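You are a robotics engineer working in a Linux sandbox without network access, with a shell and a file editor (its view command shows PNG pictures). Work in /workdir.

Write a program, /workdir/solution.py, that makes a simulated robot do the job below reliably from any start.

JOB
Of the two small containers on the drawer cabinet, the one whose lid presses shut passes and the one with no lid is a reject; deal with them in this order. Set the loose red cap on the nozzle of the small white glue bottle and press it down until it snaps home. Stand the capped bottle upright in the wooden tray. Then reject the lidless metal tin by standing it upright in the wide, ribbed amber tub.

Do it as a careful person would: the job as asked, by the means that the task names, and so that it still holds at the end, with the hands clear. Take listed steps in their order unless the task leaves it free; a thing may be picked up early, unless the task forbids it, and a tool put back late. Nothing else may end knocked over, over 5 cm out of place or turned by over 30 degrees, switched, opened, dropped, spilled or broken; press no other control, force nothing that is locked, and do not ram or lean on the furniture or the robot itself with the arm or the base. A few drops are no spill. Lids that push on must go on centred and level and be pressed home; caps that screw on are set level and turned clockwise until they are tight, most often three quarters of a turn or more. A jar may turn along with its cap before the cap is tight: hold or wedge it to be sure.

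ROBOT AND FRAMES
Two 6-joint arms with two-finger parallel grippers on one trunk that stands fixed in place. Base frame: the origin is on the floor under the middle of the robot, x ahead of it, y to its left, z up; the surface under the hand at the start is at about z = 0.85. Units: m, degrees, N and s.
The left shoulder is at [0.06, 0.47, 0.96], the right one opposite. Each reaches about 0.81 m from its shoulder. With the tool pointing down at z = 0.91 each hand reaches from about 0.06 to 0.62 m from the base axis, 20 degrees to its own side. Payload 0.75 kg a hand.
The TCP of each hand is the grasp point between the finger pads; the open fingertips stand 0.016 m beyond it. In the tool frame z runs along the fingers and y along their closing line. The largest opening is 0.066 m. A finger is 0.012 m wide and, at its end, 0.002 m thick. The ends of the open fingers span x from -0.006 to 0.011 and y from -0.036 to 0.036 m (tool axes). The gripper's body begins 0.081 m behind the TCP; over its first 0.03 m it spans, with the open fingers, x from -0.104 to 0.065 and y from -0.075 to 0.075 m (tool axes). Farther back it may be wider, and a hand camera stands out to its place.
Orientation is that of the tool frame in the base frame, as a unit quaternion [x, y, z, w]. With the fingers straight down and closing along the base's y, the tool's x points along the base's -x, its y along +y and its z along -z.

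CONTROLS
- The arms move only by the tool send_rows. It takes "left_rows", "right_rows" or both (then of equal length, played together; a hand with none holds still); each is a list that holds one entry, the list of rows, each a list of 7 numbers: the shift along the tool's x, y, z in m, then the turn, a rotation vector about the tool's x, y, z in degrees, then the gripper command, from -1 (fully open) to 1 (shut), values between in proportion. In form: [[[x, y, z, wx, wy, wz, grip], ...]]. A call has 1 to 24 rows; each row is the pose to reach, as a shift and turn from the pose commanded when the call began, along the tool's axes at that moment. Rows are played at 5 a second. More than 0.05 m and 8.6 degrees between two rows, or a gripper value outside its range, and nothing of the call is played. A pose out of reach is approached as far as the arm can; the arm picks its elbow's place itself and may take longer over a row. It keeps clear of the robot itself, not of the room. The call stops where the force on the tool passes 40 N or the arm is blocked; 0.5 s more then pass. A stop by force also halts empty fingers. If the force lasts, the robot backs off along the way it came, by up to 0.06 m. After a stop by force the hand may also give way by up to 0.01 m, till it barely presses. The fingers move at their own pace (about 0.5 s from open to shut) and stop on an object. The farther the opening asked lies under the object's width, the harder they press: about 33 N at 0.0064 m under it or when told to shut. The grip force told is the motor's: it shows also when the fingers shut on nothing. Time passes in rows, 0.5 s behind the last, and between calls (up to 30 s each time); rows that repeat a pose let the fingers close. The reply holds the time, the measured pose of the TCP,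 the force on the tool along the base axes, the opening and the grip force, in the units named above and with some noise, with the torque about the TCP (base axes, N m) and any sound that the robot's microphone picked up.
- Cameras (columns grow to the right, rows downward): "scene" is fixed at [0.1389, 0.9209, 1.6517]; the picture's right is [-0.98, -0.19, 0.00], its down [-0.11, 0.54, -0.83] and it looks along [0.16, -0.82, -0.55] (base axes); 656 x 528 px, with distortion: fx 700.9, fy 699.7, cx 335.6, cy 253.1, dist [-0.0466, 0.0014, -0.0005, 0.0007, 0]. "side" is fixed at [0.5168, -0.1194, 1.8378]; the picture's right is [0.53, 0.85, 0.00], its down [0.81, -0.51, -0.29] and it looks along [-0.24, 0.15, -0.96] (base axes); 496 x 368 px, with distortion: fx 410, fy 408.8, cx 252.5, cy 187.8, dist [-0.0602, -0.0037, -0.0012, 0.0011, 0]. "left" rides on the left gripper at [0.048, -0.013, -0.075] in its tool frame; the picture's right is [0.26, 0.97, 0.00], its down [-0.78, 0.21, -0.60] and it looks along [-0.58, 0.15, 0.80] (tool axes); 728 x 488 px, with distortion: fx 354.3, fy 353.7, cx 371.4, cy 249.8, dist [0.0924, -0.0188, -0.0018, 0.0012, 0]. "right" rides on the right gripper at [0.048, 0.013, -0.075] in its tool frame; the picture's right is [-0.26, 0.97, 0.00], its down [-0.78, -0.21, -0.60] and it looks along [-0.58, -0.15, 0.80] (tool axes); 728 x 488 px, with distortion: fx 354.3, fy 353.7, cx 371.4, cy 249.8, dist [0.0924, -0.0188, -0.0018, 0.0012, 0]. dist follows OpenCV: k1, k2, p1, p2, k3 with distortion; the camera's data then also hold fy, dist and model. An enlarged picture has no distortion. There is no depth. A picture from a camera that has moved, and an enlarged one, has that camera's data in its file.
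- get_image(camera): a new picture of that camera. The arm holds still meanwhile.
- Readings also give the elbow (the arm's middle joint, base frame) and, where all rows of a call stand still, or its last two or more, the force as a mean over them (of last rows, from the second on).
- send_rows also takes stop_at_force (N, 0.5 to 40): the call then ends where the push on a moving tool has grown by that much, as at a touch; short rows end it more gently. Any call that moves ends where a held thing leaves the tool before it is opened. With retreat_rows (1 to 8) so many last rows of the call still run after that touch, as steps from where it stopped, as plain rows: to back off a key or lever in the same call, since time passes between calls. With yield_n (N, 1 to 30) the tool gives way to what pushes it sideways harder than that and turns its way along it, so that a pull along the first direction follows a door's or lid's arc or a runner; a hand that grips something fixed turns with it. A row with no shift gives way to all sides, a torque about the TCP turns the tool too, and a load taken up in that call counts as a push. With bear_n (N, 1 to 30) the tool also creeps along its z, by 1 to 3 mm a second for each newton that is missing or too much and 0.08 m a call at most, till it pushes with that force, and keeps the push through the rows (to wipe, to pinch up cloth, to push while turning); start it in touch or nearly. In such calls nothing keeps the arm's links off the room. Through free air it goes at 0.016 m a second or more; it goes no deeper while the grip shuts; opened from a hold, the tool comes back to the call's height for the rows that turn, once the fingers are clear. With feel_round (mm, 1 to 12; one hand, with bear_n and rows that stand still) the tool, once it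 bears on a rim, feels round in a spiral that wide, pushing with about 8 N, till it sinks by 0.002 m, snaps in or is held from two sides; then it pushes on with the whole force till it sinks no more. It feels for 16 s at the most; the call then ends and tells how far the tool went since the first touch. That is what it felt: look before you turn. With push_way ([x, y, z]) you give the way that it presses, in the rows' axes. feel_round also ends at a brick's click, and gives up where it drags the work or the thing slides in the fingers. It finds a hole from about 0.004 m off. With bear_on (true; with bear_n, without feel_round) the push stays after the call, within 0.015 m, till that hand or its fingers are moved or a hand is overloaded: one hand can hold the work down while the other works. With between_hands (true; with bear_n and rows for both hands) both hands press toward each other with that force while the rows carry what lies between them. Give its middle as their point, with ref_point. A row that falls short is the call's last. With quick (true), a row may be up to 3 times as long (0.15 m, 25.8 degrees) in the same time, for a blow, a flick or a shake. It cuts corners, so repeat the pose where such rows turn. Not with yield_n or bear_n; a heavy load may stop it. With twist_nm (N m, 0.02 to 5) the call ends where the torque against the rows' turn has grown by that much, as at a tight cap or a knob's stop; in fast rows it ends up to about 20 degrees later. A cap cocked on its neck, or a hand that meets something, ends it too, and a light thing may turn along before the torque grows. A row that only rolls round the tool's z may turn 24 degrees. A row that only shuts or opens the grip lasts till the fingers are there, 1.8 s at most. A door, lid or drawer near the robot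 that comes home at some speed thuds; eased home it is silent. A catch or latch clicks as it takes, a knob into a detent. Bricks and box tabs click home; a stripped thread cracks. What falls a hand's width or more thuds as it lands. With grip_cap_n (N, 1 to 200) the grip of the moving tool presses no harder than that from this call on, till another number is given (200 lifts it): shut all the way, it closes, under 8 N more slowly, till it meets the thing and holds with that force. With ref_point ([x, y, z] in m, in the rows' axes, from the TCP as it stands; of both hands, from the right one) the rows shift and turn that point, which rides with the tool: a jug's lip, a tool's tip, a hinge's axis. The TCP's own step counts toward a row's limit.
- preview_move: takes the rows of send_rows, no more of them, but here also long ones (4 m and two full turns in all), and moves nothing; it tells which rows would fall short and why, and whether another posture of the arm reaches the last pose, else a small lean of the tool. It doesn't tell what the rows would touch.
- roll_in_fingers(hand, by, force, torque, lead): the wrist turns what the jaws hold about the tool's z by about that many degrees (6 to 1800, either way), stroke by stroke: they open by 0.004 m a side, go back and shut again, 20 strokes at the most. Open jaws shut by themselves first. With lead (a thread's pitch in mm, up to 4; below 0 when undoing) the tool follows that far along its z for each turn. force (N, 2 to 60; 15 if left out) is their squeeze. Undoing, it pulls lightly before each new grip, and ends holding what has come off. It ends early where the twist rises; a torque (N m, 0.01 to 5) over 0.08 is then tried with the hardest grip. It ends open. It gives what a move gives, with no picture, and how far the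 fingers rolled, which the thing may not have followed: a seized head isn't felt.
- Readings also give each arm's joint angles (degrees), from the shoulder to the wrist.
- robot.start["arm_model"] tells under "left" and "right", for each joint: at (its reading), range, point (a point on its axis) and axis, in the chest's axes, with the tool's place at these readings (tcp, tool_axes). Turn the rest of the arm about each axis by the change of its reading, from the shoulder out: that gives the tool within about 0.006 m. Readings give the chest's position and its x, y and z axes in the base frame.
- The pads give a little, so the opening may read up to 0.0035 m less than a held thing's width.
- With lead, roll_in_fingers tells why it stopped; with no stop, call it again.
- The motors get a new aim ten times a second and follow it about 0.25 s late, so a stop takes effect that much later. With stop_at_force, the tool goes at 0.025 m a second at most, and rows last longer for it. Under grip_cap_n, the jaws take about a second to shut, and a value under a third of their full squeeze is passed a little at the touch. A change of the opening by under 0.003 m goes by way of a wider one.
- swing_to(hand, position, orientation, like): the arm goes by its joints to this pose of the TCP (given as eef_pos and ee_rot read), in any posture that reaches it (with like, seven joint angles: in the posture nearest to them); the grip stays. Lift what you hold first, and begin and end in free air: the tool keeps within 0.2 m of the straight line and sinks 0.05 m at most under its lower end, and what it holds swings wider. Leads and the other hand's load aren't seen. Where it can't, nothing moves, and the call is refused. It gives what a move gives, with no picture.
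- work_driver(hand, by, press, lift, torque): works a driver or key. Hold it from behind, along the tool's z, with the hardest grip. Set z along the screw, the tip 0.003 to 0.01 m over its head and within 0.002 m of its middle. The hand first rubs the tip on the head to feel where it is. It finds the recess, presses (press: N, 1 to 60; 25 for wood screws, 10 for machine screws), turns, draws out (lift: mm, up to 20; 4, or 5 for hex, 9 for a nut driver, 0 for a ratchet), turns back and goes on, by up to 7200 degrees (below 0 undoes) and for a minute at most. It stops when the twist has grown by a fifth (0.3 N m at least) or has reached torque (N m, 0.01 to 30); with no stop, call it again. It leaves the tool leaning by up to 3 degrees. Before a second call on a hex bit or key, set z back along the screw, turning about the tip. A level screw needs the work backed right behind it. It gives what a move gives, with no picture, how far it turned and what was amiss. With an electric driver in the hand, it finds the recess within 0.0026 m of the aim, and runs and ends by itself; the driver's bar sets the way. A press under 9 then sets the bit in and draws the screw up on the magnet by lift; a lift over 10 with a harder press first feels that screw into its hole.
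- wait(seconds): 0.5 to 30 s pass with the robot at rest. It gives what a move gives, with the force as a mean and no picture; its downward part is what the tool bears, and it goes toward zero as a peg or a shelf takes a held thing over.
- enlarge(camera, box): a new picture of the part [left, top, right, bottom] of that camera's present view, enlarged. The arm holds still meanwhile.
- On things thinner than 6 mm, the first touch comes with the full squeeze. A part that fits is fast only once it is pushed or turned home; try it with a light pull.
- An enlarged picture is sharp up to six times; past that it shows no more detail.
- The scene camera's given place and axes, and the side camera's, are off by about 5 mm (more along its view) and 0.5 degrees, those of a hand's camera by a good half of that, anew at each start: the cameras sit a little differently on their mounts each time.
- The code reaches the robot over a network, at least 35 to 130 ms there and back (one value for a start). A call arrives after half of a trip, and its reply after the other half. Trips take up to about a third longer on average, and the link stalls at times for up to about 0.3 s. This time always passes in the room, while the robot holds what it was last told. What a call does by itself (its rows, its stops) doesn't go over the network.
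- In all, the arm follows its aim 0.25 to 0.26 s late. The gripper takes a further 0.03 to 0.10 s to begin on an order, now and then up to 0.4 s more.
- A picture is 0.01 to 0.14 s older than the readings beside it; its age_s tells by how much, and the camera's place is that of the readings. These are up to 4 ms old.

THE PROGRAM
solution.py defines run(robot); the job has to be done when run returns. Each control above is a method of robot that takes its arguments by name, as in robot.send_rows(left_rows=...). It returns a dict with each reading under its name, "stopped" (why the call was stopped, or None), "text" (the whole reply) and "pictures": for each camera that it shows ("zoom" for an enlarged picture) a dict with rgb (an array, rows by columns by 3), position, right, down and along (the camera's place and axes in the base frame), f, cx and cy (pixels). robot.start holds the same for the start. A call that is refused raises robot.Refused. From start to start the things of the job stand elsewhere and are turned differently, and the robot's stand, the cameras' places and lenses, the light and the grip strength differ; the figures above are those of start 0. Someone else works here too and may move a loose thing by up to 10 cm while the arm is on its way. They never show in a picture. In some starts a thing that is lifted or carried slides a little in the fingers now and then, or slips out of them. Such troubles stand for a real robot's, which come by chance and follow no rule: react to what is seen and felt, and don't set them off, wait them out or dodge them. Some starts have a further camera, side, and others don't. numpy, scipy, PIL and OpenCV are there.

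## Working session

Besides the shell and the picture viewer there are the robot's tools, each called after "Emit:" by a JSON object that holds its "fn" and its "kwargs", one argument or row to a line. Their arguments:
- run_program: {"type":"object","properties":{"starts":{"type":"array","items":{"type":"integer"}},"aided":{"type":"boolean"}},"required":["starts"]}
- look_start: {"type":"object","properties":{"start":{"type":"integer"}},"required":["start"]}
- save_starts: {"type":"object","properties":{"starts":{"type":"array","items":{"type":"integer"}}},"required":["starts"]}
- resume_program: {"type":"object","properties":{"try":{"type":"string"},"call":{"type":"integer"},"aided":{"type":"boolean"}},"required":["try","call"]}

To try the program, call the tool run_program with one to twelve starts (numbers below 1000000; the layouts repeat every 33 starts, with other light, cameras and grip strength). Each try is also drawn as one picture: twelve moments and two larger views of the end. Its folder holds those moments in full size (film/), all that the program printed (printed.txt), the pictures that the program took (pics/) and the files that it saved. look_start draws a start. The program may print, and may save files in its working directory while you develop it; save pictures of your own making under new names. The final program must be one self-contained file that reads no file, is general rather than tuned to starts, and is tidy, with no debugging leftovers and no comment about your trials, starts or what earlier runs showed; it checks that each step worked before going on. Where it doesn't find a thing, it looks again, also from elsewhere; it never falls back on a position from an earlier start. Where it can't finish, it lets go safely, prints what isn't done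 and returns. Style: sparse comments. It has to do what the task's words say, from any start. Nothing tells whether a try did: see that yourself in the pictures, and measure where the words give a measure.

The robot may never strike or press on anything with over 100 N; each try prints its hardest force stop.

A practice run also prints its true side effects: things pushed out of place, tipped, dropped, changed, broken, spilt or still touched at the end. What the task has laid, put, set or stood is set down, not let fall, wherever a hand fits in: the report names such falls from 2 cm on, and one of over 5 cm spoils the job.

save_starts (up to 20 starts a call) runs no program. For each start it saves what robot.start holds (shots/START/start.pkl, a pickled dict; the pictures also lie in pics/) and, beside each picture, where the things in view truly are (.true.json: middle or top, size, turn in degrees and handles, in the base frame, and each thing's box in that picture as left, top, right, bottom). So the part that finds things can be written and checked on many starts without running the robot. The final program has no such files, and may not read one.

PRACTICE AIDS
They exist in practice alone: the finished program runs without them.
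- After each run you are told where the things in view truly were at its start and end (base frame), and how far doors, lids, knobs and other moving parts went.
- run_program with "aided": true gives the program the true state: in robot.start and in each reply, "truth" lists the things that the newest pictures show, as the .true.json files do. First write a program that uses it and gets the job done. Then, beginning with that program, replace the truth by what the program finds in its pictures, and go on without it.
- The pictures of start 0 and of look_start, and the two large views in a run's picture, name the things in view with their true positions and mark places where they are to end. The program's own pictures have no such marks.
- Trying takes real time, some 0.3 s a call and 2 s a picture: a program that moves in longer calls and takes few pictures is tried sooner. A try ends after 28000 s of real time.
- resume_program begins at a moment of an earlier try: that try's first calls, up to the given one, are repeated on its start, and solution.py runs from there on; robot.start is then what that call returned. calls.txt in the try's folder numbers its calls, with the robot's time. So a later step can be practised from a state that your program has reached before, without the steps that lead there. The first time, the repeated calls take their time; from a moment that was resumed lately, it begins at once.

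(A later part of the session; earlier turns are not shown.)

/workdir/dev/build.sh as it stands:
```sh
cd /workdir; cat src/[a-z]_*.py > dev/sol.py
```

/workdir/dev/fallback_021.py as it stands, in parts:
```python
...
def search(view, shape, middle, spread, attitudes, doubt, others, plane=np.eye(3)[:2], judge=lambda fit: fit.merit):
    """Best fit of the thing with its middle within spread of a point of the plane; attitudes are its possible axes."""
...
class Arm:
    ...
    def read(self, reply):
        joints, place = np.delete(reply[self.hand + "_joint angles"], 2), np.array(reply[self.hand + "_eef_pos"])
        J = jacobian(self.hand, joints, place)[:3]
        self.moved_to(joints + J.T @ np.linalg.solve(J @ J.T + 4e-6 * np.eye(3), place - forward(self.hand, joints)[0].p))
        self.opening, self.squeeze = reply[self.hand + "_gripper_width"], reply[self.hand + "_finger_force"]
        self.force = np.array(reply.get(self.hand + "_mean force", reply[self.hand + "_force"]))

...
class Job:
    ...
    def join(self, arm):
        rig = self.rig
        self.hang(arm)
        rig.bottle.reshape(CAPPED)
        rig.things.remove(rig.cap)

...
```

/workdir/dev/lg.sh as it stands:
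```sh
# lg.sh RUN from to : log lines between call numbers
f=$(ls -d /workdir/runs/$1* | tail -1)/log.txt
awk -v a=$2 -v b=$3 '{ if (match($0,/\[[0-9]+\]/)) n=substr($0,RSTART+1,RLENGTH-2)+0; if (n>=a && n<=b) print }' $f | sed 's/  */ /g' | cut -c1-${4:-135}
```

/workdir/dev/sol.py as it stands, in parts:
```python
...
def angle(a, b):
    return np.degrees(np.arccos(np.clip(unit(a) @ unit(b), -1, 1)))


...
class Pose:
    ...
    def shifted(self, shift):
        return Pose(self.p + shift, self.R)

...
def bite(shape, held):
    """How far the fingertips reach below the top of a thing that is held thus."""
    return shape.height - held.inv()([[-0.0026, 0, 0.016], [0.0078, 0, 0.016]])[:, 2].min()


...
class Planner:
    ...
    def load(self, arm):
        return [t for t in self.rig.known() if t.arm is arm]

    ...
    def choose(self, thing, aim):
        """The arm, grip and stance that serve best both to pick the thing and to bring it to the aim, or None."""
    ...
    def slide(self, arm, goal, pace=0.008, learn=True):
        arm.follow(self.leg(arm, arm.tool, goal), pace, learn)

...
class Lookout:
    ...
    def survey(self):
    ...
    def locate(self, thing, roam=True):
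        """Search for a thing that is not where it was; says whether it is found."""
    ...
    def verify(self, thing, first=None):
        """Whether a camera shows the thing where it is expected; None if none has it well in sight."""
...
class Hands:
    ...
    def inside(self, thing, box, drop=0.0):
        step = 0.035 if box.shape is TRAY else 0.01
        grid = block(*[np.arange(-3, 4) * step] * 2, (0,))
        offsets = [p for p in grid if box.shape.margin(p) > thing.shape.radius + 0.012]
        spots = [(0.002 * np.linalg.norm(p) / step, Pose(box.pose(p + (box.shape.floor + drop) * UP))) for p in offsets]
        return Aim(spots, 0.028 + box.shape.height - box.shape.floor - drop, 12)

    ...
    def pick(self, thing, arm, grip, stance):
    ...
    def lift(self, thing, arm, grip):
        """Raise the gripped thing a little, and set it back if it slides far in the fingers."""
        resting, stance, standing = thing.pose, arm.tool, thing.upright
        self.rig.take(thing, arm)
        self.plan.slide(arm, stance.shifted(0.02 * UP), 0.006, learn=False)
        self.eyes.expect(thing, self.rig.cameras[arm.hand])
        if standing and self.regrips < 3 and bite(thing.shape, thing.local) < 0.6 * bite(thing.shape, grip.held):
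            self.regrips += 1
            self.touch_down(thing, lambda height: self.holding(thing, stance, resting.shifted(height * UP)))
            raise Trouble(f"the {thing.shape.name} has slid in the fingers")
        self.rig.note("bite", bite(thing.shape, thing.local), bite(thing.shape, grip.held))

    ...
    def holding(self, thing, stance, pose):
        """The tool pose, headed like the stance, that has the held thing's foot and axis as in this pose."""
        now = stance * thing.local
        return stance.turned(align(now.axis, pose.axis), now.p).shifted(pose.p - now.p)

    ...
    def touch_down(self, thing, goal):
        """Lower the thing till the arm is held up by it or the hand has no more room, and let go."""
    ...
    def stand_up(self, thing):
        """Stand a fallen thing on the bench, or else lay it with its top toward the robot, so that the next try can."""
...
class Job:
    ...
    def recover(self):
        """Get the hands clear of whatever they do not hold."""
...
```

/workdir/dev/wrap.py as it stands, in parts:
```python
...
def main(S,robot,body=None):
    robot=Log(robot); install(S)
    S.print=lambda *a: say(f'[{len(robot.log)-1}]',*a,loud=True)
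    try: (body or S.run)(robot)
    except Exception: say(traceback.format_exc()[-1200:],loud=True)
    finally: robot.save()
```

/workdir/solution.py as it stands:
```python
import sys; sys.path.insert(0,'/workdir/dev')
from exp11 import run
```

Emit:
{"fn": "run_program", "kwargs": {
  "starts": [57,59,60,62],
  "aided": true
}}

```text
start 57: the program ran to its end; ended at 314 s after 194 calls; force stops 0; side effects: none; picture: runs/043_start57/film.png
truly, at the start (base frame, m): labelled thin-glue bottle middle [0.453, -0.096, 0.902], turned -9.0 degrees; wooden tray top [0.572, -0.19, 0.858], turned 88.0 degrees; swab tin middle [0.421, 0.219, 0.9], turned 35.0 degrees; wax tub top [0.675, 0.148, 0.862], turned 36.0 degrees; nozzle cap middle [0.452, 0.05, 0.862], turned 90.0 degrees; wooden tray middle [0.572, -0.19, 0.875], turned 90.0 degrees; lid middle [0.48, 0.47, 1.033], turned -100.0 degrees
truly, at the end (base frame, m): labelled thin-glue bottle middle [0.574, -0.19, 0.91], turned -19.0 degrees; wooden tray top [0.572, -0.19, 0.858], turned 88.0 degrees; swab tin middle [0.677, 0.167, 0.912], turned -2.0 degrees; wax tub top [0.675, 0.148, 0.862], turned 36.0 degrees; wood-glue bottle middle [0.48, 0.47, 0.944], turned -100.0 degrees
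truly, parts that move: top abrasives cabinet drawer slides from 0 (shut) to 385 (open) mm: 0 at the start, 0 to 0 on the way, 0 at the end; second abrasives cabinet drawer slides from 0 (shut) to 385 (open) mm: 0 at the start, 0 to 0 on the way, 0 at the end
[37] Trouble: the cap has slid in the fingers
[82] SOUND snap
[122] STOPPED stopped in row 9 (left hand): the held thing left the tool; the commanded pose is now the measured one
[122] SOUND thud
[123] Trouble: stopped in row 9 (left hand): the held thing left the tool; the commanded pose is now the measured one
[152] Trouble: the tin has slid in the fingers

start 59: the program ran to its end; ended at 217 s after 135 calls; force stops 0; side effects: none; picture: runs/043_start59/film.png
truly, at the start (base frame, m): labelled thin-glue bottle middle [0.344, -0.06, 0.902], turned -1.0 degrees; wooden tray top [0.525, -0.24, 0.858], turned 88.0 degrees; swab tin middle [0.353, 0.143, 0.9], turned 178.0 degrees; wax tub top [0.561, 0.04, 0.862], turned -35.0 degrees; nozzle cap middle [0.405, 0.0, 0.862], turned 90.0 degrees; wooden tray middle [0.525, -0.24, 0.875], turned 90.0 degrees; amber glue tub middle [0.561, 0.04, 0.907], turned -35.0 degrees; lid middle [0.48, 0.42, 1.033], turned -100.0 degrees; wood-glue bottle middle [0.48, 0.42, 0.944], turned -100.0 degrees
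truly, at the end (base frame, m): labelled thin-glue bottle middle [0.528, -0.237, 0.91], turned -31.0 degrees; wooden tray top [0.525, -0.24, 0.858], turned 88.0 degrees; swab tin middle [0.554, 0.029, 0.912], turned -156.0 degrees; wax tub top [0.561, 0.04, 0.862], turned -36.0 degrees; lid middle [0.48, 0.42, 1.033], turned -100.0 degrees; nozzle cap middle [0.528, -0.237, 0.953], turned 90.0 degrees; wood-glue bottle middle [0.48, 0.42, 0.944], turned -100.0 degrees; wooden tray middle [0.525, -0.24, 0.875], turned 90.0 degrees
truly, parts that move: top abrasives cabinet drawer slides from 0 (shut) to 385 (open) mm: 0 at the start, 0 to 0 on the way, 0 at the end; second abrasives cabinet drawer slides from 0 (shut) to 385 (open) mm: 0 at the start, 0 to 0 on the way, 0 at the end
[38] Trouble: the cap has slid in the fingers
[77] SOUND snap

start 60: the program ran to its end; ended at 258 s after 158 calls; force stops 0; side effects: none; picture: runs/043_start60/film.png
truly, at the start (base frame, m): labelled thin-glue bottle middle [0.458, -0.074, 0.902], turned -75.0 degrees; wooden tray top [0.417, -0.24, 0.858], turned 88.0 degrees; swab tin middle [0.307, 0.12, 0.9], turned 90.0 degrees; wax tub top [0.483, 0.093, 0.862], turned -67.0 degrees; nozzle cap middle [0.297, 0.0, 0.862], turned 90.0 degrees; amber glue tub middle [0.483, 0.093, 0.907], turned -67.0 degrees; wooden tray middle [0.417, -0.24, 0.875], turned 90.0 degrees; lid middle [0.48, 0.42, 1.033], turned -100.0 degrees; wood-glue bottle middle [0.48, 0.42, 0.944], turned -100.0 degrees; top abrasives cabinet drawer middle [0.471, -0.08, 0.719], slid to 0.0 (shut 0.0, open 0.385)
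truly, at the end (base frame, m): labelled thin-glue bottle middle [0.419, -0.239, 0.91], turned -95.0 degrees; wooden tray top [0.417, -0.24, 0.858], turned 88.0 degrees; swab tin middle [0.496, 0.091, 0.912], turned 91.0 degrees; wax tub top [0.483, 0.093, 0.862], turned -67.0 degrees; nozzle cap middle [0.419, -0.239, 0.953], turned 56.0 degrees; wooden tray middle [0.417, -0.24, 0.875], turned 90.0 degrees; lid middle [0.48, 0.42, 1.033], turned -100.0 degrees; wood-glue bottle middle [0.48, 0.42, 0.944], turned -100.0 degrees; amber glue tub middle [0.483, 0.093, 0.907], turned -67.0 degrees
truly, parts that move: top abrasives cabinet drawer slides from 0 (shut) to 385 (open) mm: 0 at the start, 0 to 0 on the way, 0 at the end; second abrasives cabinet drawer slides from 0 (shut) to 385 (open) mm: 0 at the start, 0 to 0 on the way, 0 at the end
[31] Trouble: the cap has slid in the fingers
[67] SOUND snap
[98] Trouble: the tin has been moved
[121] Trouble: the tin has slid in the fingers

start 62: the program ran to its end; ended at 214 s after 129 calls; force stops 0; side effects: none; picture: runs/043_start62/film.png
truly, at the start (base frame, m): labelled thin-glue bottle middle [0.322, -0.213, 0.902], turned 174.0 degrees; wooden tray top [0.442, -0.29, 0.858], turned 88.0 degrees; swab tin middle [0.306, 0.088, 0.9], turned -6.0 degrees; wax tub top [0.501, 0.034, 0.862], turned 110.0 degrees; nozzle cap middle [0.322, -0.05, 0.862], turned 90.0 degrees; amber glue tub middle [0.501, 0.034, 0.907], turned 110.0 degrees; wooden tray middle [0.442, -0.29, 0.875], turned 90.0 degrees; lid middle [0.48, 0.37, 1.033], turned -100.0 degrees; wood-glue bottle middle [0.48, 0.37, 0.944], turned -100.0 degrees
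truly, at the end (base frame, m): labelled thin-glue bottle middle [0.445, -0.288, 0.91], turned 164.0 degrees; wooden tray top [0.442, -0.29, 0.858], turned 88.0 degrees; swab tin middle [0.514, 0.033, 0.912], turned -12.0 degrees; wax tub top [0.501, 0.034, 0.862], turned 110.0 degrees; nozzle cap middle [0.445, -0.288, 0.953], turned 59.0 degrees; lid middle [0.48, 0.37, 1.033], turned -100.0 degrees; wooden tray middle [0.442, -0.29, 0.875], turned 90.0 degrees; wood-glue bottle middle [0.48, 0.37, 0.944], turned -100.0 degrees
truly, parts that move: top abrasives cabinet drawer slides from 0 (shut) to 385 (open) mm: 0 at the start, 0 to 0 on the way, 0 at the end; second abrasives cabinet drawer slides from 0 (shut) to 385 (open) mm: 0 at the start, 0 to 0 on the way, 0 at the end
[29] Trouble: the cap has slid in the fingers
[67] SOUND snap
```

```bash
cd /workdir; for s in 57 59 60 62; do echo == $s; grep -E "bite|grip|choose|Trouble|down " runs/043_start$s/log.txt | grep -v set_down | sed 's/  */ /g' | cut -c1-70 | tr '\n' ';'; echo; done; sh dev/lg.sh 043_start57 112 156
```

```text
== 57
[7] choose cap 0.0195 right 30.0 [53.3 46.9 57.2 -2.3 46. 4.5];[28] grip 0.0104 0.012;[34] down 0.002 [1.5 0.7 1.6];[35] down 0.005 [2.5 2. 1.1];[37] Trouble: the cap has slid in the fingers;[37] error Trouble;[39] choose cap 0.0195 right 30.0 [53.1 47.2 56.7 -2.2 46.2 4.3];[57] grip 0.0103 0.012;[59] bite 0.0176 0.0167;[96] down 0.002 [ 0.4 0.3 -0. ];[97] down 0.005 [ 2. 1. -0.4];[100] choose tin 0.0003 left 45.0 [ 33.8 -1.5 125.4 43.4 16.6 -53.7];[115] grip 0.0048 0.0055;[120] bite 0.0091 0.0142;[123] Trouble: stopped in row 9 (left hand): the held thing left the t;[131] choose tin 0.0004 left 45.0 [ 41.1 8.7 112.1 21. 15.4 -25.8];[146] grip 0.0043 0.0055;[149] down 0.002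 [-0.1 -1.7 1.2];[150] down 0.005 [ 0.9 -2.7 0.8];[152] Trouble: the tin has slid in the fingers;[152] error Trouble;[153] choose tin 0.0006 left 45.0 [ 45.1 10.1 110.2 -16.7 15.6 20.5];[171] grip 0.0037 0.0055;[173] bite 0.0148 0.0142;[184] down 0.002 [-0.2 -1.2 1.4];[185] down 0.005 [ 1.3 -1.3 1.4];
== 59
[9] choose cap 0.0211 right 15.0 [57.1 44.3 58.1 -9.9 65.9 40.3];[29] grip 0.0106 0.012;[35] down 0.002 [-0.2 1.8 -0.5];[36] down 0.005 [ 0.1 2.5 -0.4];[38] Trouble: the cap has slid in the fingers;[38] error Trouble;[40] choose cap 0.0213 right 15.0 [56.4 42.9 60.7 -7.4 63. 28.7];[54] grip 0.0104 0.012;[56] bite 0.0169 0.0161;[91] down 0.002 [1.9 1.4 0.6];[92] down 0.005 [2.2 1.6 0.6];[95] choose tin 0.0082 left 35.0 [ 45.7 0.6 119. -7.7 25.8 11.8];[109] grip 0.0041 0.0055;[114] bite 0.0142 0.0199;[125] down 0.002 [1.1 0.2 3.5];[126] down 0.005 [1.4 0.1 3.5];
== 60
[7] choose cap 0.0218 right 15.0 [63.8 29.9 84. -1.3 51.1 4.6];[22] grip 0.0103 0.012;[28] down 0.002 [1.8 0.6 1.4];[29] down 0.005 [2.3 2.2 1.4];[31] Trouble: the cap has slid in the fingers;[31] error Trouble;[33] choose cap 0.0218 right 15.0 [63.9 30.5 83. -1.3 51.5 4.5];[46] grip 0.0105 0.012;[48] bite 0.0168 0.0161;[81] down 0.002 [ 1.1 -0.1 1.5];[82] down 0.005 [2.2 0.6 1.2];[85] choose tin 0.0177 left 25.0 [ 51. 2.6 112.6 -0.5 39.7 1. ];[98] Trouble: the tin has been moved;[98] error Trouble;[99] choose tin 0.0177 left 25.0 [59.8 16.1 94. 0.1 44.9 -0.3];[112] grip 0.0041 0.004;[118] down 0.002 [-1.2 -2.7 3.2];[119] down 0.005 [-0.5 -3.6 3.1];[121] Trouble: the tin has slid in the fingers;[121] error Trouble;[122] choose tin 0.0176 left 25.0 [60.1 16.8 93. -0.1 45.3 0.3];[136] grip 0.0028 0.004;[138] bite 0.02 0.02;[149] down 0.002 [ 1. -0.4 -0.5];[150] down 0.005 [ 1.5 -1.1 -0.5];
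== 62
[7] choose cap 0.0218 right 15.0 [57.8 24.1 93.9 0.8 47. -2.7];[20] grip 0.0106 0.012;[26] down 0.002 [-0.1 1.5 1.3];[27] down 0.005 [0.8 2.6 1.3];[29] Trouble: the cap has slid in the fingers;[29] error Trouble;[31] choose cap 0.0218 right 15.0 [57.9 24.8 92.8 0.8 47.4 -2.8];[46] grip 0.0104 0.012;[48] bite 0.0157 0.0161;[81] down 0.002 [1.4 0.9 1.5];[82] down 0.005 [2.8 1.6 1.4];[85] choose tin 0.0139 left 30.0 [ 61.3 5.8 110.2 -1.2 34. 2.2];[103] grip 0.0044 0.0047;[108] bite 0.0148 0.02;[119] down 0.002 [ 0.4 -1.7 2. ];[120] down 0.005 [ 0.8 -1.5 1.7];
 [114] left f365 tin s0.89/0.66 c0.79 v0.55 miss [ 0.4 1.1 -1. ] [-0.1 -0.2 0. ] z1.0
[115] grip 0.0048 0.0055
 [120] left f365 tin s0.89/0.63 c0.92 v0.50 miss [ 5.4 -7. -6.8] [-1. -0.4 0. ] z3.4
[120] bite 0.0091 0.0142
[120] << pick tin None tub[ 0.4 -1.7 0.6] tray[ 2. -0.5 -0.1] tin[-4.3 -1. 4. ] bottle[ 1.7 -0.1 1.6]
[120] >> set_down tin t=29
[122] STOPPED stopped in row 9 (left hand): the held thing left the tool; the commanded pose is now the measured one
[122] SOUND thud
[123] Trouble: stopped in row 9 (left hand): the held thing left the tool; the commanded pose is now the measured one
[123] error Stopped
[123] >> recover t=29
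[125] << recover None tub[ 0.4 -1.7 0.6] tray[ 2. -0.5 -0.1] bottle[ 1.7 -0.1 1.6]
[125] >> locate tin t=29
 [126] scene f619 tin s0.83/0.51 c0.23 v0.60 at [445.8 149.6 901.4] [-0. -0. 1.]
 [127] scene f3023 tin s0.84/0.48 c0.26 v0.59 miss [-0.5 -0.2 2.8] [ 0.5 -0.1 4. ] z0.5
[127] >> inspect tin t=31
 [131] scene f4041 tin s0.89/0.57 c0.26 v1.00 miss [0.4 1. 3.4] [-0.1 0.1 0.8] z0.6
 [131] side f2796 tin s0.84/0.76 c0.80 v1.00 miss [ 2.3 -2.8 10.2] [-0.1 -0.1 -0.3] z1.0
 [131] left f837 tin s0.81/0.72 c0.42 v0.52 miss [-1. -0.1 0.5] [ 0.3 0.1 10.9] z0.3
 [131] scene f4041 tin s0.26/0.18 c0.17 v0.85 miss [ -0.5 -0.5 -18.4] [-78.9 44.4 -0. ] z42.4
 [131] side f2796 tin s0.25/0.22 c0.52 v0.94 miss [ -5.1 17.7 -15.3] [-83.8 -33.1 -0. ] z27.2
 [131] left f837 tin s0.17/0.14 c0.02 v0.76 miss [ 17.1 4.1 -16.3] [ 0.3 91.8 0.1] z30.9
 [131] scene f4041 tin s0.89/0.56 c0.26 v1.00 miss [1.1 1.9 3.5] [-0.1 0.1 1. ] z0.4
 [131] side f2796 tin s0.84/0.74 c0.80 v1.00 miss [ 2.5 -2.2 10.3] [-0.1 -0.1 -0. ] z1.2
[131] end [0. 0. 1.] 0.6582 0.4775 836.6
[131] << inspect tin True tub[ 0.2 -1.8 0.6] tray[ 1.8 -0.5 -0.1] tin[-0.1 -2.2 0. ] bottle[ 1.5 -0.1 1.6]
[131] << locate tin True tub[ 0.2 -1.8 0.6] tray[ 1.8 -0.5 -0.1] tin[-0.1 -2.2 0. ] bottle[ 1.5 -0.1 1.6]
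[131] choose tin 0.0004 left 45.0 [ 41.1 8.7 112.1 21. 15.4 -25.8]
[131] >> pick tin t=36
 [134] left f354 tub s0.73/0.52 c0.87 v0.93 miss [-1. 0.4 0.9] [-0.1 0.2 -5.4] z0.2
 [134] left f354 tray s0.89/0.72 c0.60 v0.92 miss [-0.8 -0.9 -0.6] [0.3 0. 0.5] z0.4
 [134] left f354 bottle s0.80/0.62 c0.72 v1.00 miss [-2.8 3.3 2.9] [1. 0.8 2.8] z0.9
 [135] scene f3994 tin s0.89/0.61 c0.29 v1.00 miss [0.4 1.5 3.5] [-0. 0.1 -2.8] z0.5
 [137] left f354 tub s0.62/0.47 c0.88 v0.36 miss [-3.4 1.6 -0. ] [0.8 0.4 4.7] z0.5
 [137] left f354 tray s0.89/0.76 c0.64 v0.70 miss [-0.2 0.9 0.4] [ 0.6 -0. 0.4] z0.3
 [137] left f354 tin s0.74/0.66 c0.72 v0.46 miss [ 0.2 -1.2 1.2] [-0.2 -0.7 -0. ] z1.0
 [137] left f354 bottle s0.81/0.61 c0.62 v0.99 miss [-0.3 -1. 0.4] [-1.7 -0.9 0.9] z0.8
 [138] left f467 tin s0.79/0.74 c0.69 v0.45 miss [-0.2 0.1 0.3] [-0.1 -0.6 0. ] z0.4
 [141] left f396 tin s0.86/0.69 c0.93 v0.54 miss [-0.4 0.2 0.3] [-0.1 -0.4 0. ] z0.4
 [143] left f365 tin s0.88/0.66 c0.92 v0.55 miss [-0.1 0. 0.2] [-0.1 -0.2 -0. ] z0.2
 [145] left f365 tin s0.89/0.66 c0.89 v0.56 miss [-0.2 -0. 0.2] [-0.1 -0.2 -0. ] z0.3
[146] grip 0.0043 0.0055
 [148] left f365 tin s0.84/0.67 c0.97 v0.51 miss [ 5.3 -6.6 -11.4] [-3.3 -2. 0. ] z5.7
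[149] down 0.002 [-0.1 -1.7 1.2]
[150] down 0.005 [ 0.9 -2.7 0.8]
[150] >> release tin t=40
[152] << release tin None tub[ 0.2 -1.5 0.6] tray[ 1.6 -0.2 -0.2] tin[-1.6 -1. 0. ] bottle[ 1.3 -0.3 1.6]
[152] Trouble: the tin has slid in the fingers
[152] error Trouble
[152] >> recover t=40
[153] << recover None tub[ 0.2 -1.5 0.6] tray[ 1.6 -0.2 -0.2] tin[-1.6 -1. 0. ] bottle[ 1.3 -0.3 1.6]
[153] choose tin 0.0006 left 45.0 [ 45.1 10.1 110.2 -16.7 15.6 20.5]
[153] >> pick tin t=41
 [156] left f354 tub s0.74/0.51 c0.93 v0.93 miss [-0.5 0.3 0. ] [-0. 0.2 0.5] z0.1
 [156] left f354 tray s0.93/0.79 c0.50 v0.90 miss [-0.8 -0.4 -0.7] [ 0.2 -0. 0.2] z0.3
 [156] left f354 bottle s0.87/0.74 c1.00 v0.68 miss [-1.8 1.8 2. ] [0.7 0.2 4. ] z0.7
```

```bash
cd /workdir; ls -ld --time-style=full-iso src_old* dev/fallback* | awk '{print $7,$9}' | cut -c1-8,19-; for f in dev/fallback_021.py src_old3/h_plan.py src_old4/h_plan.py src_old5/h_plan.py; do echo "== $f"; grep -A9 "^def pinch" $f | cut -c1-150; done 2>&1; python - <<'E'
import glob,re,collections,os,time
R=collections.OrderedDict()
for d in sorted(glob.glob('/workdir/runs/0*')):
    r=d.split('/')[-1][:3]; e=R.setdefault(r,[0,0,[],[],0])
    e[0]+=1; e[3].append(d.split('start')[-1])
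    try: t=open(d+'/log.txt').read()
    except Exception: t=''
    e[1]+=len(re.findall(r'<< pick tin',t))
    try: p=open(d+'/printed.txt').read()
    except Exception: p=''
    if re.search(r'stopped in row.*left the tool',p+t): e[2].append(d.split('start')[-1])
for r,e in R.items():
    if e[1] or e[2]: print(r,'tries',e[0],'tin picks',e[1],'slips',e[2],'starts',' '.join(e[3]))
E
```

```text
00:15:11 dev/fallback_021.py
07:04:10 dev/fallback_038.py
08:09:03 dev/fallback_041.py
12:37:25 src_old1
12:37:38 src_old2
12:38:01 src_old3
12:38:11 src_old4
12:39:00 src_old5
12:39:19 src_old6
12:39:34 src_old7
== dev/fallback_021.py
def pinch(side, tilt):
    """A grip on the tin's wall, with the part of the fingers that lies below the rim centred on it."""
    back, front = np.tan(np.radians(abs(tilt) + 17)), 0.0104 * np.cos(np.radians(tilt))
    depth = min(0.02, (0.034 - front) / back)
    bulge = (depth * back + front) ** 2 / (8 * TIN.radius)
    corner = (np.copysign(0.5, tilt) * (depth * back - front), side * (0.0313 - bulge / 2), TIN.height - depth)
    return Grip(corner, (0.0026 + np.copysign(0.0052, tilt), 0.016), tilt, bulge + 0.001, 0.026,
                0.0001 * abs(tilt) + 0.001 * max(abs(tilt) - 42, 0))


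== src_old3/h_plan.py
def pinch(side, tilt):
    """A grip on the tin's wall, with the part of the fingers that lies below the rim centred on it."""
    back, front = np.tan(np.radians(abs(tilt) + 17)), 0.0104 * np.cos(np.radians(tilt))
    depth = min(0.02, (0.034 - front) / back)
    bulge = (depth * back + front) ** 2 / (8 * TIN.radius)
    corner = (np.copysign(0.5, tilt) * (depth * back - front), side * (0.0313 - bulge / 2), TIN.height - depth)
    return Grip(corner, (0.0026 + np.copysign(0.0052, tilt), 0.016), tilt, bulge + 0.001, 0.026,
                0.0001 * abs(tilt) + 0.001 * max(abs(tilt) - 42, 0))


== src_old4/h_plan.py
def pinch(side, tilt):
    """A grip on the tin's wall, with the part of the fingers that lies below the rim centred on it."""
    back, front = np.tan(np.radians(abs(tilt) + 17)), 0.0104 * np.cos(np.radians(tilt))
    depth = min(0.02, (0.034 - front) / back)
    bulge = (depth * back + front) ** 2 / (8 * TIN.radius)
    corner = (np.copysign(0.5, tilt) * (depth * back - front), side * (0.0313 - bulge / 2), TIN.height - depth)
    return Grip(corner, (0.0026 + np.copysign(0.0052, tilt), 0.016), tilt, bulge + 0.001, 0.026,
                0.0001 * abs(tilt) + 0.001 * max(abs(tilt) - 42, 0))


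== src_old5/h_plan.py
def pinch(side, tilt):
    """A grip on the tin's wall, with the part of the fingers that lies below the rim centred on it."""
    back, front = np.tan(np.radians(abs(tilt) + 17)), 0.0104 * np.cos(np.radians(tilt))
    depth = min(0.02, (0.034 - front) / back)
    bulge = (depth * back + front) ** 2 / (8 * TIN.radius)
    corner = (np.copysign(0.5, tilt) * (depth * back - front), side * (0.0313 - bulge / 2), TIN.height - depth)
    return Grip(corner, (0.0026 + np.copysign(0.0052, tilt), 0.016), tilt, bulge + 0.001, 0.026,
                0.0001 * abs(tilt) + 0.001 * max(abs(tilt) - 42, 0))


012 tries 4 tin picks 3 slips [] starts 1 15 2 3
013 tries 6 tin picks 15 slips [] starts 1 4 5 6 7 8
015 tries 2 tin picks 2 slips [] starts 6 7
016 tries 6 tin picks 6 slips [] starts 0 10 11 12 13 9
019 tries 8 tin picks 9 slips ['14'] starts 14 16 17 18 19 20 21 22
020 tries 12 tin picks 12 slips [] starts 34 35 36 37 38 39 40 41 42 43 44 45
022 tries 1 tin picks 1 slips [] starts 47
023 tries 6 tin picks 6 slips [] starts 11 14 17 18 47 7
024 tries 4 tin picks 3 slips [] starts 0 1 2 3
025 tries 5 tin picks 10 slips [] starts 0 10 12 2 9
026 tries 5 tin picks 4 slips [] starts 2 3 4 5 9
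028 tries 3 tin picks 2 slips [] starts 3 5 8
029 tries 12 tin picks 12 slips [] starts 66 67 68 70 72 74 75 76 78 79 81 82
034 tries 12 tin picks 12 slips ['104'] starts 102 104 106 107 110 113 116 117 118 119 121 99
037 tries 12 tin picks 12 slips [] starts 132 133 134 135 136 137 138 139 140 141 142 143
038 tries 12 tin picks 13 slips ['149'] starts 144 145 146 147 148 149 150 151 152 153 154 170
039 tries 12 tin picks 15 slips ['119', '171', '177', '99'] starts 107 119 140 143 171 174 177 179 180 186 80 99
040 tries 6 tin picks 6 slips [] starts 113 137 140 186 47 80
041 tries 10 tin picks 0 slips ['26', '31'] starts 23 24 25 26 27 28 29 30 31 32
042 tries 8 tin picks 8 slips [] starts 119 132 135 144 146 171 26 31
043 tries 4 tin picks 5 slips ['57'] starts 57 59 60 62
```

```bash
cd /workdir; sed -i 's/< 0.6 \* bite(thing.shape, grip.held)/< 0.8 * bite(thing.shape, grip.held)/' src/i_job.py; cat > dev/exp12.py <<'E'
"""fresh grips on the tin, again and again"""
import sol as S, wrap, numpy as np, json
def body(robot):
    cfg=json.load(open('/workdir/dev/plan10.json'))
    job=S.Job(robot); rig,plan,eyes,hands=job.rig,job.plan,job.eyes,job.hands
    hands.regrips=9
    eyes.survey(); tin=rig.tin; out=[]; n=0
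    for _ in range(cfg['cycles']+3):
        if n>=cfg['cycles']: break
        try:
            for t in rig.things:
                if not t.local and not eyes.locate(t): raise SystemError
            if not tin.upright: hands.stand_up(tin); continue
            arm,grip,stance=plan.choose(tin,hands.inside(tin,rig.tub)) or plan.choose(tin,hands.inside(tin,rig.tub,.016))
            cam=rig.cameras[arm.hand]
            state=lambda: f'{S.bite(S.TIN,tin.local)*1e3:.0f}/{S.angle(tin.local.axis,grip.held.axis):.0f}/{arm.opening*1e3:.1f}'
            grip.squeeze=cfg.get('squeeze',grip.squeeze)
            if not n: home=tin.pose
            hands.pick(tin,arm,grip,stance); n+=1
            out+=[f'| t{S.angle(grip.held.axis,-S.UP):.0f}',state()]
            low=arm.tool
            for h in (0.125,0):
                plan.slide(arm,low.shifted(h*S.UP),0.014,learn=False); eyes.verify(tin,cam)
            out.append(state())
            hands.touch_down(tin,lambda h: hands.holding(tin,low,home.shifted(h*S.UP)))
        except S.Trouble as e:
            out.append('['+str(e)[:22]+']'); job.recover()
        except SystemError: break
    S.print(' '.join(out))
def run(robot): wrap.main(S,robot,body)
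E
echo '{"cycles":7}' > dev/plan10.json; sh dev/build.sh; printf "import sys; sys.path.insert(0,'/workdir/dev')\nfrom exp12 import run\n" > solution.py
```

```text
(no output)
```

Emit:
{"fn": "run_program", "kwargs": {
  "starts": [57,26,119,177,144,150,148,110],
  "aided": true
}}

```text
start 57: the program ran to its end; ended at 419 s after 210 calls; force stops 0; side effects: swab tin is still touched; swab tin was dropped, not set down; picture: runs/044_start57/film.png
truly, at the start (base frame, m): labelled thin-glue bottle middle [0.453, -0.096, 0.902], turned -9.0 degrees; wooden tray top [0.572, -0.19, 0.858], turned 88.0 degrees; swab tin middle [0.421, 0.219, 0.9], turned 35.0 degrees; wax tub top [0.675, 0.148, 0.862], turned 36.0 degrees; nozzle cap middle [0.452, 0.05, 0.862], turned 90.0 degrees; wooden tray middle [0.572, -0.19, 0.875], turned 90.0 degrees; lid middle [0.48, 0.47, 1.033], turned -100.0 degrees
truly, at the end (base frame, m): labelled thin-glue bottle middle [0.453, -0.096, 0.902], turned -9.0 degrees; wooden tray top [0.572, -0.19, 0.858], turned 88.0 degrees; swab tin middle [0.222, -0.042, 0.777], turned 41.0 degrees; wax tub top [0.675, 0.148, 0.862], turned 36.0 degrees; nozzle cap middle [0.452, 0.05, 0.862], turned 90.0 degrees; top abrasives cabinet drawer middle [0.471, -0.03, 0.719], slid to -0.0 (shut 0.0, open 0.385); wooden tray middle [0.572, -0.19, 0.875], turned 90.0 degrees; wood-glue bottle middle [0.48, 0.47, 0.944], turned -100.0 degrees
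truly, parts that move: top abrasives cabinet drawer slides from 0 (shut) to 385 (open) mm: 0 at the start, 0 to 0 on the way, -0 at the end; second abrasives cabinet drawer slides from 0 (shut) to 385 (open) mm: 0 at the start, 0 to 0 on the way, 0 at the end
[46] STOPPED stopped in row 11 (left hand): the held thing left the tool; the commanded pose is now the measured one
[73] STOPPED stopped in row 11 (left hand): the held thing left the tool; the commanded pose is now the measured one
[143] STOPPED stopped in row 9 (left hand): the held thing left the tool; the commanded pose is now the measured one
[174] STOPPED stopped in row 11 (left hand): the held thing left the tool; the commanded pose is now the measured one
urred:

Traceback (most recent call last):
  File "/workdir/dev/wrap.py", line 62, in main
    try: (body or S.run)(robot)
         ~~~~~~~~~~~~~~~^^^^^^^
  File "/workdir/dev/exp12.py", line 27, in body
    out.append('['+str(e)[:22]+']'); job.recover()
                                     ~~~~~~~~~~~^^
  File "/workdir/dev/wrap.py", line 56, in g
    r=fn(job,*a,**k); say(f'[{len(job.rig.robot.log)-1}] << {tag}',r,errs(job.rig)); return r
  File "/workdir/dev/sol.py", line 1907, in recover
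    plan.slide(arm, arm.tool.shifted(0.04 * (UP if plan.load(arm) else way_out(arm.tool))), learn=False)
    ~~~~~~~~~~^^^^^^^^^^^^^^^^^^^^^^^^^^^^^^^^^^^^^^^^^^^^^^^^^^^^^^^^^^^^^^^^^^^^^^^^^^^^^^^^^^^^^^^^^^
  File "/workdir/dev/sol.py", line 1390, in slide
    arm.follow(self.leg(arm, arm.tool, goal), pace, learn)
    ~~~~~~~~~~^^^^^^^^^^^^^^^^^^^^^^^^^^^^^^^^^^^^^^^^^^^^
  File "/workdir/dev/sol.py", line 894, in follow
    track = np.vstack([self.joints] + [self.joints_for(tool) for tool in path])
                                       ~~~~~~~~~~~~~~~^^^^^^
  File "/workdir/dev/sol.py", line 859, in joints_for
    raise Trouble("a pose is out of reach")
sol.Trouble: a pose is out of reach

start 26: the program ran to its end; ended at 345 s after 194 calls; force stops 0; side effects: swab tin tipped; swab tin was dropped, not set down; picture: runs/044_start26/film.png
truly, at the start (base frame, m): labelled thin-glue bottle middle [0.344, -0.06, 0.902], turned -1.0 degrees; wooden tray top [0.525, -0.24, 0.858], turned 88.0 degrees; swab tin middle [0.353, 0.143, 0.9], turned 178.0 degrees; wax tub top [0.561, 0.04, 0.862], turned -35.0 degrees; nozzle cap middle [0.405, 0.0, 0.862], turned 90.0 degrees; amber glue tub middle [0.561, 0.04, 0.907], turned -35.0 degrees; wooden tray middle [0.525, -0.24, 0.875], turned 90.0 degrees; lid middle [0.48, 0.42, 1.033], turned -100.0 degrees; wood-glue bottle middle [0.48, 0.42, 0.944], turned -100.0 degrees; top abrasives cabinet drawer middle [0.471, -0.08, 0.719], slid to 0.0 (shut 0.0, open 0.385)
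truly, at the end (base frame, m): labelled thin-glue bottle middle [0.344, -0.06, 0.902], turned -1.0 degrees; wooden tray top [0.525, -0.24, 0.858], turned 88.0 degrees; swab tin middle [0.333, 0.08, 0.882], turned -40.0 degrees; wax tub top [0.561, 0.04, 0.862], turned -35.0 degrees; nozzle cap middle [0.405, 0.0, 0.862], turned 90.0 degrees; amber glue tub middle [0.561, 0.04, 0.907], turned -35.0 degrees; lid middle [0.48, 0.42, 1.033], turned -100.0 degrees; wood-glue bottle middle [0.48, 0.42, 0.944], turned -100.0 degrees; wooden tray middle [0.525, -0.24, 0.875], turned 90.0 degrees
truly, parts that move: top abrasives cabinet drawer slides from 0 (shut) to 385 (open) mm: 0 at the start, 0 to 0 on the way, 0 at the end; second abrasives cabinet drawer slides from 0 (shut) to 385 (open) mm: 0 at the start, 0 to 0 on the way, 0 at the end
[27] STOPPED stopped in row 9 (left hand): the held thing left the tool; the commanded pose is now the measured one
[191] STOPPED stopped in row 14 (left hand): the held thing left the tool; the commanded pose is now the measured one
[191] SOUND thud
[194] | t40 17/1/4.2 [stopped in row 9 (left] [the tin has been moved] | t40 18/0/3.8 18/7/3.5 | t40 18/6/3.7 17/6/3.7 | t40 18/2/4.5 17/7/3.7 | t40 19/1/4.4 18/1/4.3 | t40 18/2/4.7 17/8/3.6 | t40 19/2/4.7 [stopped in row 14 (lef]

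start 119: the program ran to its end; ended at 312 s after 188 calls; force stops 0; side effects: none; picture: runs/044_start119/film.png
truly, at the start (base frame, m): labelled thin-glue bottle middle [0.495, -0.078, 0.902], turned -136.0 degrees; wooden tray top [0.431, -0.24, 0.858], turned 88.0 degrees; swab tin middle [0.369, 0.162, 0.9], turned -174.0 degrees; wax tub top [0.563, 0.095, 0.862], turned -161.0 degrees; nozzle cap middle [0.311, 0.0, 0.862], turned 90.0 degrees; wooden tray middle [0.431, -0.24, 0.875], turned 90.0 degrees; amber glue tub middle [0.563, 0.095, 0.907], turned -161.0 degrees; lid middle [0.48, 0.42, 1.033], turned -100.0 degrees; wood-glue bottle middle [0.48, 0.42, 0.944], turned -100.0 degrees; top abrasives cabinet drawer middle [0.471, -0.08, 0.719], slid to 0.0 (shut 0.0, open 0.385)
truly, at the end (base frame, m): labelled thin-glue bottle middle [0.495, -0.078, 0.902], turned -136.0 degrees; wooden tray top [0.431, -0.24, 0.858], turned 88.0 degrees; swab tin middle [0.377, 0.163, 0.9], turned 111.0 degrees; wax tub top [0.563, 0.095, 0.862], turned -161.0 degrees; nozzle cap middle [0.311, 0.0, 0.862], turned 90.0 degrees; amber glue tub middle [0.563, 0.095, 0.907], turned -161.0 degrees; lid middle [0.48, 0.42, 1.033], turned -100.0 degrees; wood-glue bottle middle [0.48, 0.42, 0.944], turned -100.0 degrees; wooden tray middle [0.431, -0.24, 0.875], turned 90.0 degrees; top abrasives cabinet drawer middle [0.471, -0.08, 0.719], slid to 0.0 (shut 0.0, open 0.385)
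truly, parts that move: top abrasives cabinet drawer slides from 0 (shut) to 385 (open) mm: 0 at the start, 0 to 0 on the way, 0 at the end; second abrasives cabinet drawer slides from 0 (shut) to 385 (open) mm: 0 at the start, 0 to 0 on the way, 0 at the end
[108] STOPPED stopped in row 9 (left hand): the held thing left the tool; the commanded pose is now the measured one
[188] | t30 22/0/4.3 21/0/4.3 [the tin has been moved] | t30 20/0/4.7 16/3/4.1 | t30 21/1/3.9 21/1/3.9 | t30 12/2/3.7 [stopped in row 9 (left] | t30 20/0/4.1 20/0/4.1 | t30 20/0/4.7 20/1/4.7 | t30 20/6/3.8 20/6/3.4

start 177: the program ran to its end; ended at 316 s after 186 calls; force stops 0; side effects: none; picture: runs/044_start177/film.png
truly, at the start (base frame, m): labelled thin-glue bottle middle [0.324, -0.072, 0.902], turned -36.0 degrees; wooden tray top [0.524, -0.24, 0.858], turned 88.0 degrees; swab tin middle [0.303, 0.131, 0.9], turned 15.0 degrees; wax tub top [0.545, 0.007, 0.862], turned 179.0 degrees; nozzle cap middle [0.404, 0.0, 0.862], turned 90.0 degrees; wooden tray middle [0.524, -0.24, 0.875], turned 90.0 degrees; amber glue tub middle [0.545, 0.007, 0.907], turned 179.0 degrees; lid middle [0.48, 0.42, 1.033], turned -100.0 degrees; top abrasives cabinet drawer middle [0.471, -0.08, 0.719], slid to 0.0 (shut 0.0, open 0.385); wood-glue bottle middle [0.48, 0.42, 0.944], turned -100.0 degrees
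truly, at the end (base frame, m): labelled thin-glue bottle middle [0.324, -0.072, 0.902], turned -36.0 degrees; wooden tray top [0.524, -0.24, 0.858], turned 88.0 degrees; swab tin middle [0.305, 0.126, 0.9], turned 60.0 degrees; wax tub top [0.545, 0.007, 0.862], turned 179.0 degrees; nozzle cap middle [0.404, 0.0, 0.862], turned 90.0 degrees; amber glue tub middle [0.545, 0.007, 0.907], turned 179.0 degrees; lid middle [0.48, 0.42, 1.033], turned -100.0 degrees; wood-glue bottle middle [0.48, 0.42, 0.944], turned -100.0 degrees; top abrasives cabinet drawer middle [0.471, -0.08, 0.719], slid to 0.0 (shut 0.0, open 0.385); wooden tray middle [0.524, -0.24, 0.875], turned 90.0 degrees
truly, parts that move: top abrasives cabinet drawer slides from 0 (shut) to 385 (open) mm: 0 at the start, 0 to 0 on the way, 0 at the end
[75] STOPPED stopped in row 11 (left hand): the held thing left the tool; the commanded pose is now the measured one
[186] | t40 17/0/4.2 18/3/4.2 | t40 18/1/5.2 17/4/4.7 | t40 18/0/3.8 [stopped in row 11 (lef] | t40 18/3/5.1 18/6/4.0 | t40 19/2/5.1 19/3/4.9 | t40 18/0/3.5 18/0/3.5 | t40 19/2/5.2 19/1/5.2

start 144: the program ran to its end; ended at 315 s after 185 calls; force stops 0; side effects: none; picture: runs/044_start144/film.png
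truly, at the start (base frame, m): labelled thin-glue bottle middle [0.324, -0.072, 0.902], turned -36.0 degrees; wooden tray top [0.524, -0.24, 0.858], turned 88.0 degrees; swab tin middle [0.303, 0.131, 0.9], turned 15.0 degrees; wax tub top [0.545, 0.007, 0.862], turned 179.0 degrees; nozzle cap middle [0.404, 0.0, 0.862], turned 90.0 degrees; wooden tray middle [0.524, -0.24, 0.875], turned 90.0 degrees; amber glue tub middle [0.545, 0.007, 0.907], turned 179.0 degrees; lid middle [0.48, 0.42, 1.033], turned -100.0 degrees; top abrasives cabinet drawer middle [0.471, -0.08, 0.719], slid to 0.0 (shut 0.0, open 0.385); wood-glue bottle middle [0.48, 0.42, 0.944], turned -100.0 degrees
truly, at the end (base frame, m): labelled thin-glue bottle middle [0.324, -0.072, 0.902], turned -36.0 degrees; wooden tray top [0.524, -0.24, 0.858], turned 88.0 degrees; swab tin middle [0.428, 0.071, 0.9], turned 108.0 degrees; wax tub top [0.545, 0.007, 0.862], turned 179.0 degrees; nozzle cap middle [0.404, 0.0, 0.862], turned 90.0 degrees; amber glue tub middle [0.545, 0.007, 0.907], turned 179.0 degrees; lid middle [0.48, 0.42, 1.033], turned -100.0 degrees; wooden tray middle [0.524, -0.24, 0.875], turned 90.0 degrees; top abrasives cabinet drawer middle [0.471, -0.08, 0.719], slid to 0.0 (shut 0.0, open 0.385); wood-glue bottle middle [0.48, 0.42, 0.944], turned -100.0 degrees
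truly, parts that move: top abrasives cabinet drawer slides from 0 (shut) to 385 (open) mm: 0 at the start, 0 to 0 on the way, 0 at the end; second abrasives cabinet drawer slides from 0 (shut) to 385 (open) mm: 0 at the start, 0 to 0 on the way, 0 at the end
[182] STOPPED stopped in row 11 (left hand): the held thing left the tool; the commanded pose is now the measured one
[185] [the tin has been moved] | t40 18/2/4.2 17/1/4.1 | t40 18/1/4.9 17/1/4.9 | t40 8/1/2.1 6/1/1.9 | t40 18/3/4.7 17/3/4.7 | t40 18/2/4.1 17/2/4.1 | t40 18/1/5.1 16/8/3.8 | t40 7/2/2.5 [stopped in row 11 (lef]

start 150: the program ran to its end; ended at 320 s after 180 calls; force stops 0; side effects: none; picture: runs/044_start150/film.png
truly, at the start (base frame, m): labelled thin-glue bottle middle [0.432, -0.124, 0.902], turned 8.0 degrees; wooden tray top [0.56, -0.29, 0.858], turned 88.0 degrees; swab tin middle [0.407, 0.113, 0.9], turned -125.0 degrees; wax tub top [0.65, 0.069, 0.862], turned -77.0 degrees; nozzle cap middle [0.44, -0.05, 0.862], turned 90.0 degrees; lid middle [0.48, 0.37, 1.033], turned -100.0 degrees; wood-glue bottle middle [0.48, 0.37, 0.944], turned -100.0 degrees; wooden tray middle [0.56, -0.29, 0.875], turned 90.0 degrees; amber glue tub middle [0.65, 0.069, 0.907], turned -77.0 degrees; top abrasives cabinet drawer middle [0.471, -0.13, 0.719], slid to 0.0 (shut 0.0, open 0.385)
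truly, at the end (base frame, m): labelled thin-glue bottle middle [0.432, -0.124, 0.902], turned 8.0 degrees; wooden tray top [0.56, -0.29, 0.858], turned 88.0 degrees; swab tin middle [0.416, 0.11, 0.9], turned -149.0 degrees; wax tub top [0.65, 0.069, 0.862], turned -77.0 degrees; nozzle cap middle [0.44, -0.05, 0.862], turned 90.0 degrees; wood-glue bottle middle [0.48, 0.37, 0.944], turned -100.0 degrees; amber glue tub middle [0.65, 0.069, 0.907], turned -77.0 degrees; top abrasives cabinet drawer middle [0.471, -0.13, 0.719], slid to 0.0 (shut 0.0, open 0.385)
truly, parts that move: top abrasives cabinet drawer slides from 0 (shut) to 385 (open) mm: 0 at the start, 0 to 0 on the way, 0 at the end; second abrasives cabinet drawer slides from 0 (shut) to 385 (open) mm: 0 at the start, 0 to 0 on the way, 0 at the end
[180] | t50 13/2/4.0 12/2/4.2 | t50 12/4/3.9 11/4/3.9 | t50 13/1/4.4 13/1/4.3 | t50 8/3/3.6 7/3/3.6 | t50 13/1/4.9 13/1/4.9 | t50 11/0/3.9 12/3/3.9 | t45 16/1/4.8 16/1/4.8

start 148: the program ran to its end; ended at 309 s after 180 calls; force stops 0; side effects: none; picture: runs/044_start148/film.png
truly, at the start (base frame, m): labelled thin-glue bottle middle [0.422, -0.07, 0.902], turned 24.0 degrees; wooden tray top [0.592, -0.19, 0.858], turned 88.0 degrees; swab tin middle [0.4, 0.172, 0.9], turned 4.0 degrees; wax tub top [0.668, 0.154, 0.862], turned 141.0 degrees; nozzle cap middle [0.472, 0.05, 0.862], turned 90.0 degrees; wooden tray middle [0.592, -0.19, 0.875], turned 90.0 degrees; lid middle [0.53, 0.47, 1.033], turned -100.0 degrees
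truly, at the end (base frame, m): labelled thin-glue bottle middle [0.422, -0.07, 0.902], turned 24.0 degrees; wooden tray top [0.592, -0.19, 0.858], turned 88.0 degrees; swab tin middle [0.44, 0.183, 0.9], turned -43.0 degrees; wax tub top [0.668, 0.154, 0.862], turned 141.0 degrees; nozzle cap middle [0.472, 0.05, 0.862], turned 90.0 degrees; amber glue tub middle [0.668, 0.154, 0.907], turned 141.0 degrees; lid middle [0.53, 0.47, 1.033], turned -100.0 degrees; wood-glue bottle middle [0.53, 0.47, 0.944], turned -100.0 degrees; top abrasives cabinet drawer middle [0.521, -0.03, 0.719], slid to 0.0 (shut 0.0, open 0.385); wooden tray middle [0.592, -0.19, 0.875], turned 90.0 degrees
truly, parts that move: top abrasives cabinet drawer slides from 0 (shut) to 385 (open) mm: 0 at the start, 0 to 0 on the way, 0 at the end; second abrasives cabinet drawer slides from 0 (shut) to 385 (open) mm: 0 at the start, 0 to 0 on the way, 0 at the end
[180] [the tin has been moved] | t40 18/7/3.7 17/6/3.6 | t40 17/1/4.5 16/1/4.4 | t40 15/3/4.3 18/2/4.3 | t40 16/0/4.5 16/0/4.4 | t40 14/2/3.8 14/2/3.8 | t40 18/1/4.8 17/1/4.8 | t40 16/0/3.8 16/0/3.7

start 110: the program ran to its end; ended at 293 s after 177 calls; force stops 0; side effects: none; picture: runs/044_start110/film.png
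truly, at the start (base frame, m): labelled thin-glue bottle middle [0.438, 0.088, 0.902], turned 109.0 degrees; wooden tray top [0.48, -0.218, 0.858], turned 88.0 degrees; swab tin middle [0.357, 0.118, 0.9], turned 142.0 degrees; wax tub top [0.603, 0.011, 0.862], turned 98.0 degrees; nozzle cap middle [0.36, 0.022, 0.862], turned 90.0 degrees; wooden tray middle [0.48, -0.218, 0.875], turned 90.0 degrees; lid middle [0.48, 0.37, 1.033], turned -100.0 degrees; wood-glue bottle middle [0.48, 0.37, 0.944], turned -100.0 degrees; amber glue tub middle [0.603, 0.011, 0.907], turned 98.0 degrees; top abrasives cabinet drawer middle [0.471, -0.13, 0.719], slid to 0.0 (shut 0.0, open 0.385)
truly, at the end (base frame, m): labelled thin-glue bottle middle [0.438, 0.088, 0.902], turned 109.0 degrees; wooden tray top [0.48, -0.218, 0.858], turned 88.0 degrees; swab tin middle [0.334, 0.117, 0.9], turned -138.0 degrees; wax tub top [0.603, 0.011, 0.862], turned 98.0 degrees; nozzle cap middle [0.36, 0.022, 0.862], turned 90.0 degrees; lid middle [0.48, 0.37, 1.033], turned -100.0 degrees; wood-glue bottle middle [0.48, 0.37, 0.944], turned -100.0 degrees; amber glue tub middle [0.603, 0.011, 0.907], turned 98.0 degrees; wooden tray middle [0.48, -0.218, 0.875], turned 90.0 degrees; top abrasives cabinet drawer middle [0.471, -0.13, 0.719], slid to 0.0 (shut 0.0, open 0.385)
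truly, parts that move: top abrasives cabinet drawer slides from 0 (shut) to 385 (open) mm: 0 at the start, 0 to 0 on the way, 0 at the end
[177] [the tin has been moved] | t45 16/1/4.3 15/1/4.3 | t45 14/2/4.8 14/2/4.7 | t45 16/2/4.3 15/1/4.3 | t45 15/2/5.2 15/1/5.2 | t45 16/1/4.2 15/1/4.2 | t45 16/1/5.2 16/1/5.1 | t45 16/4/4.1 15/4/3.9
```

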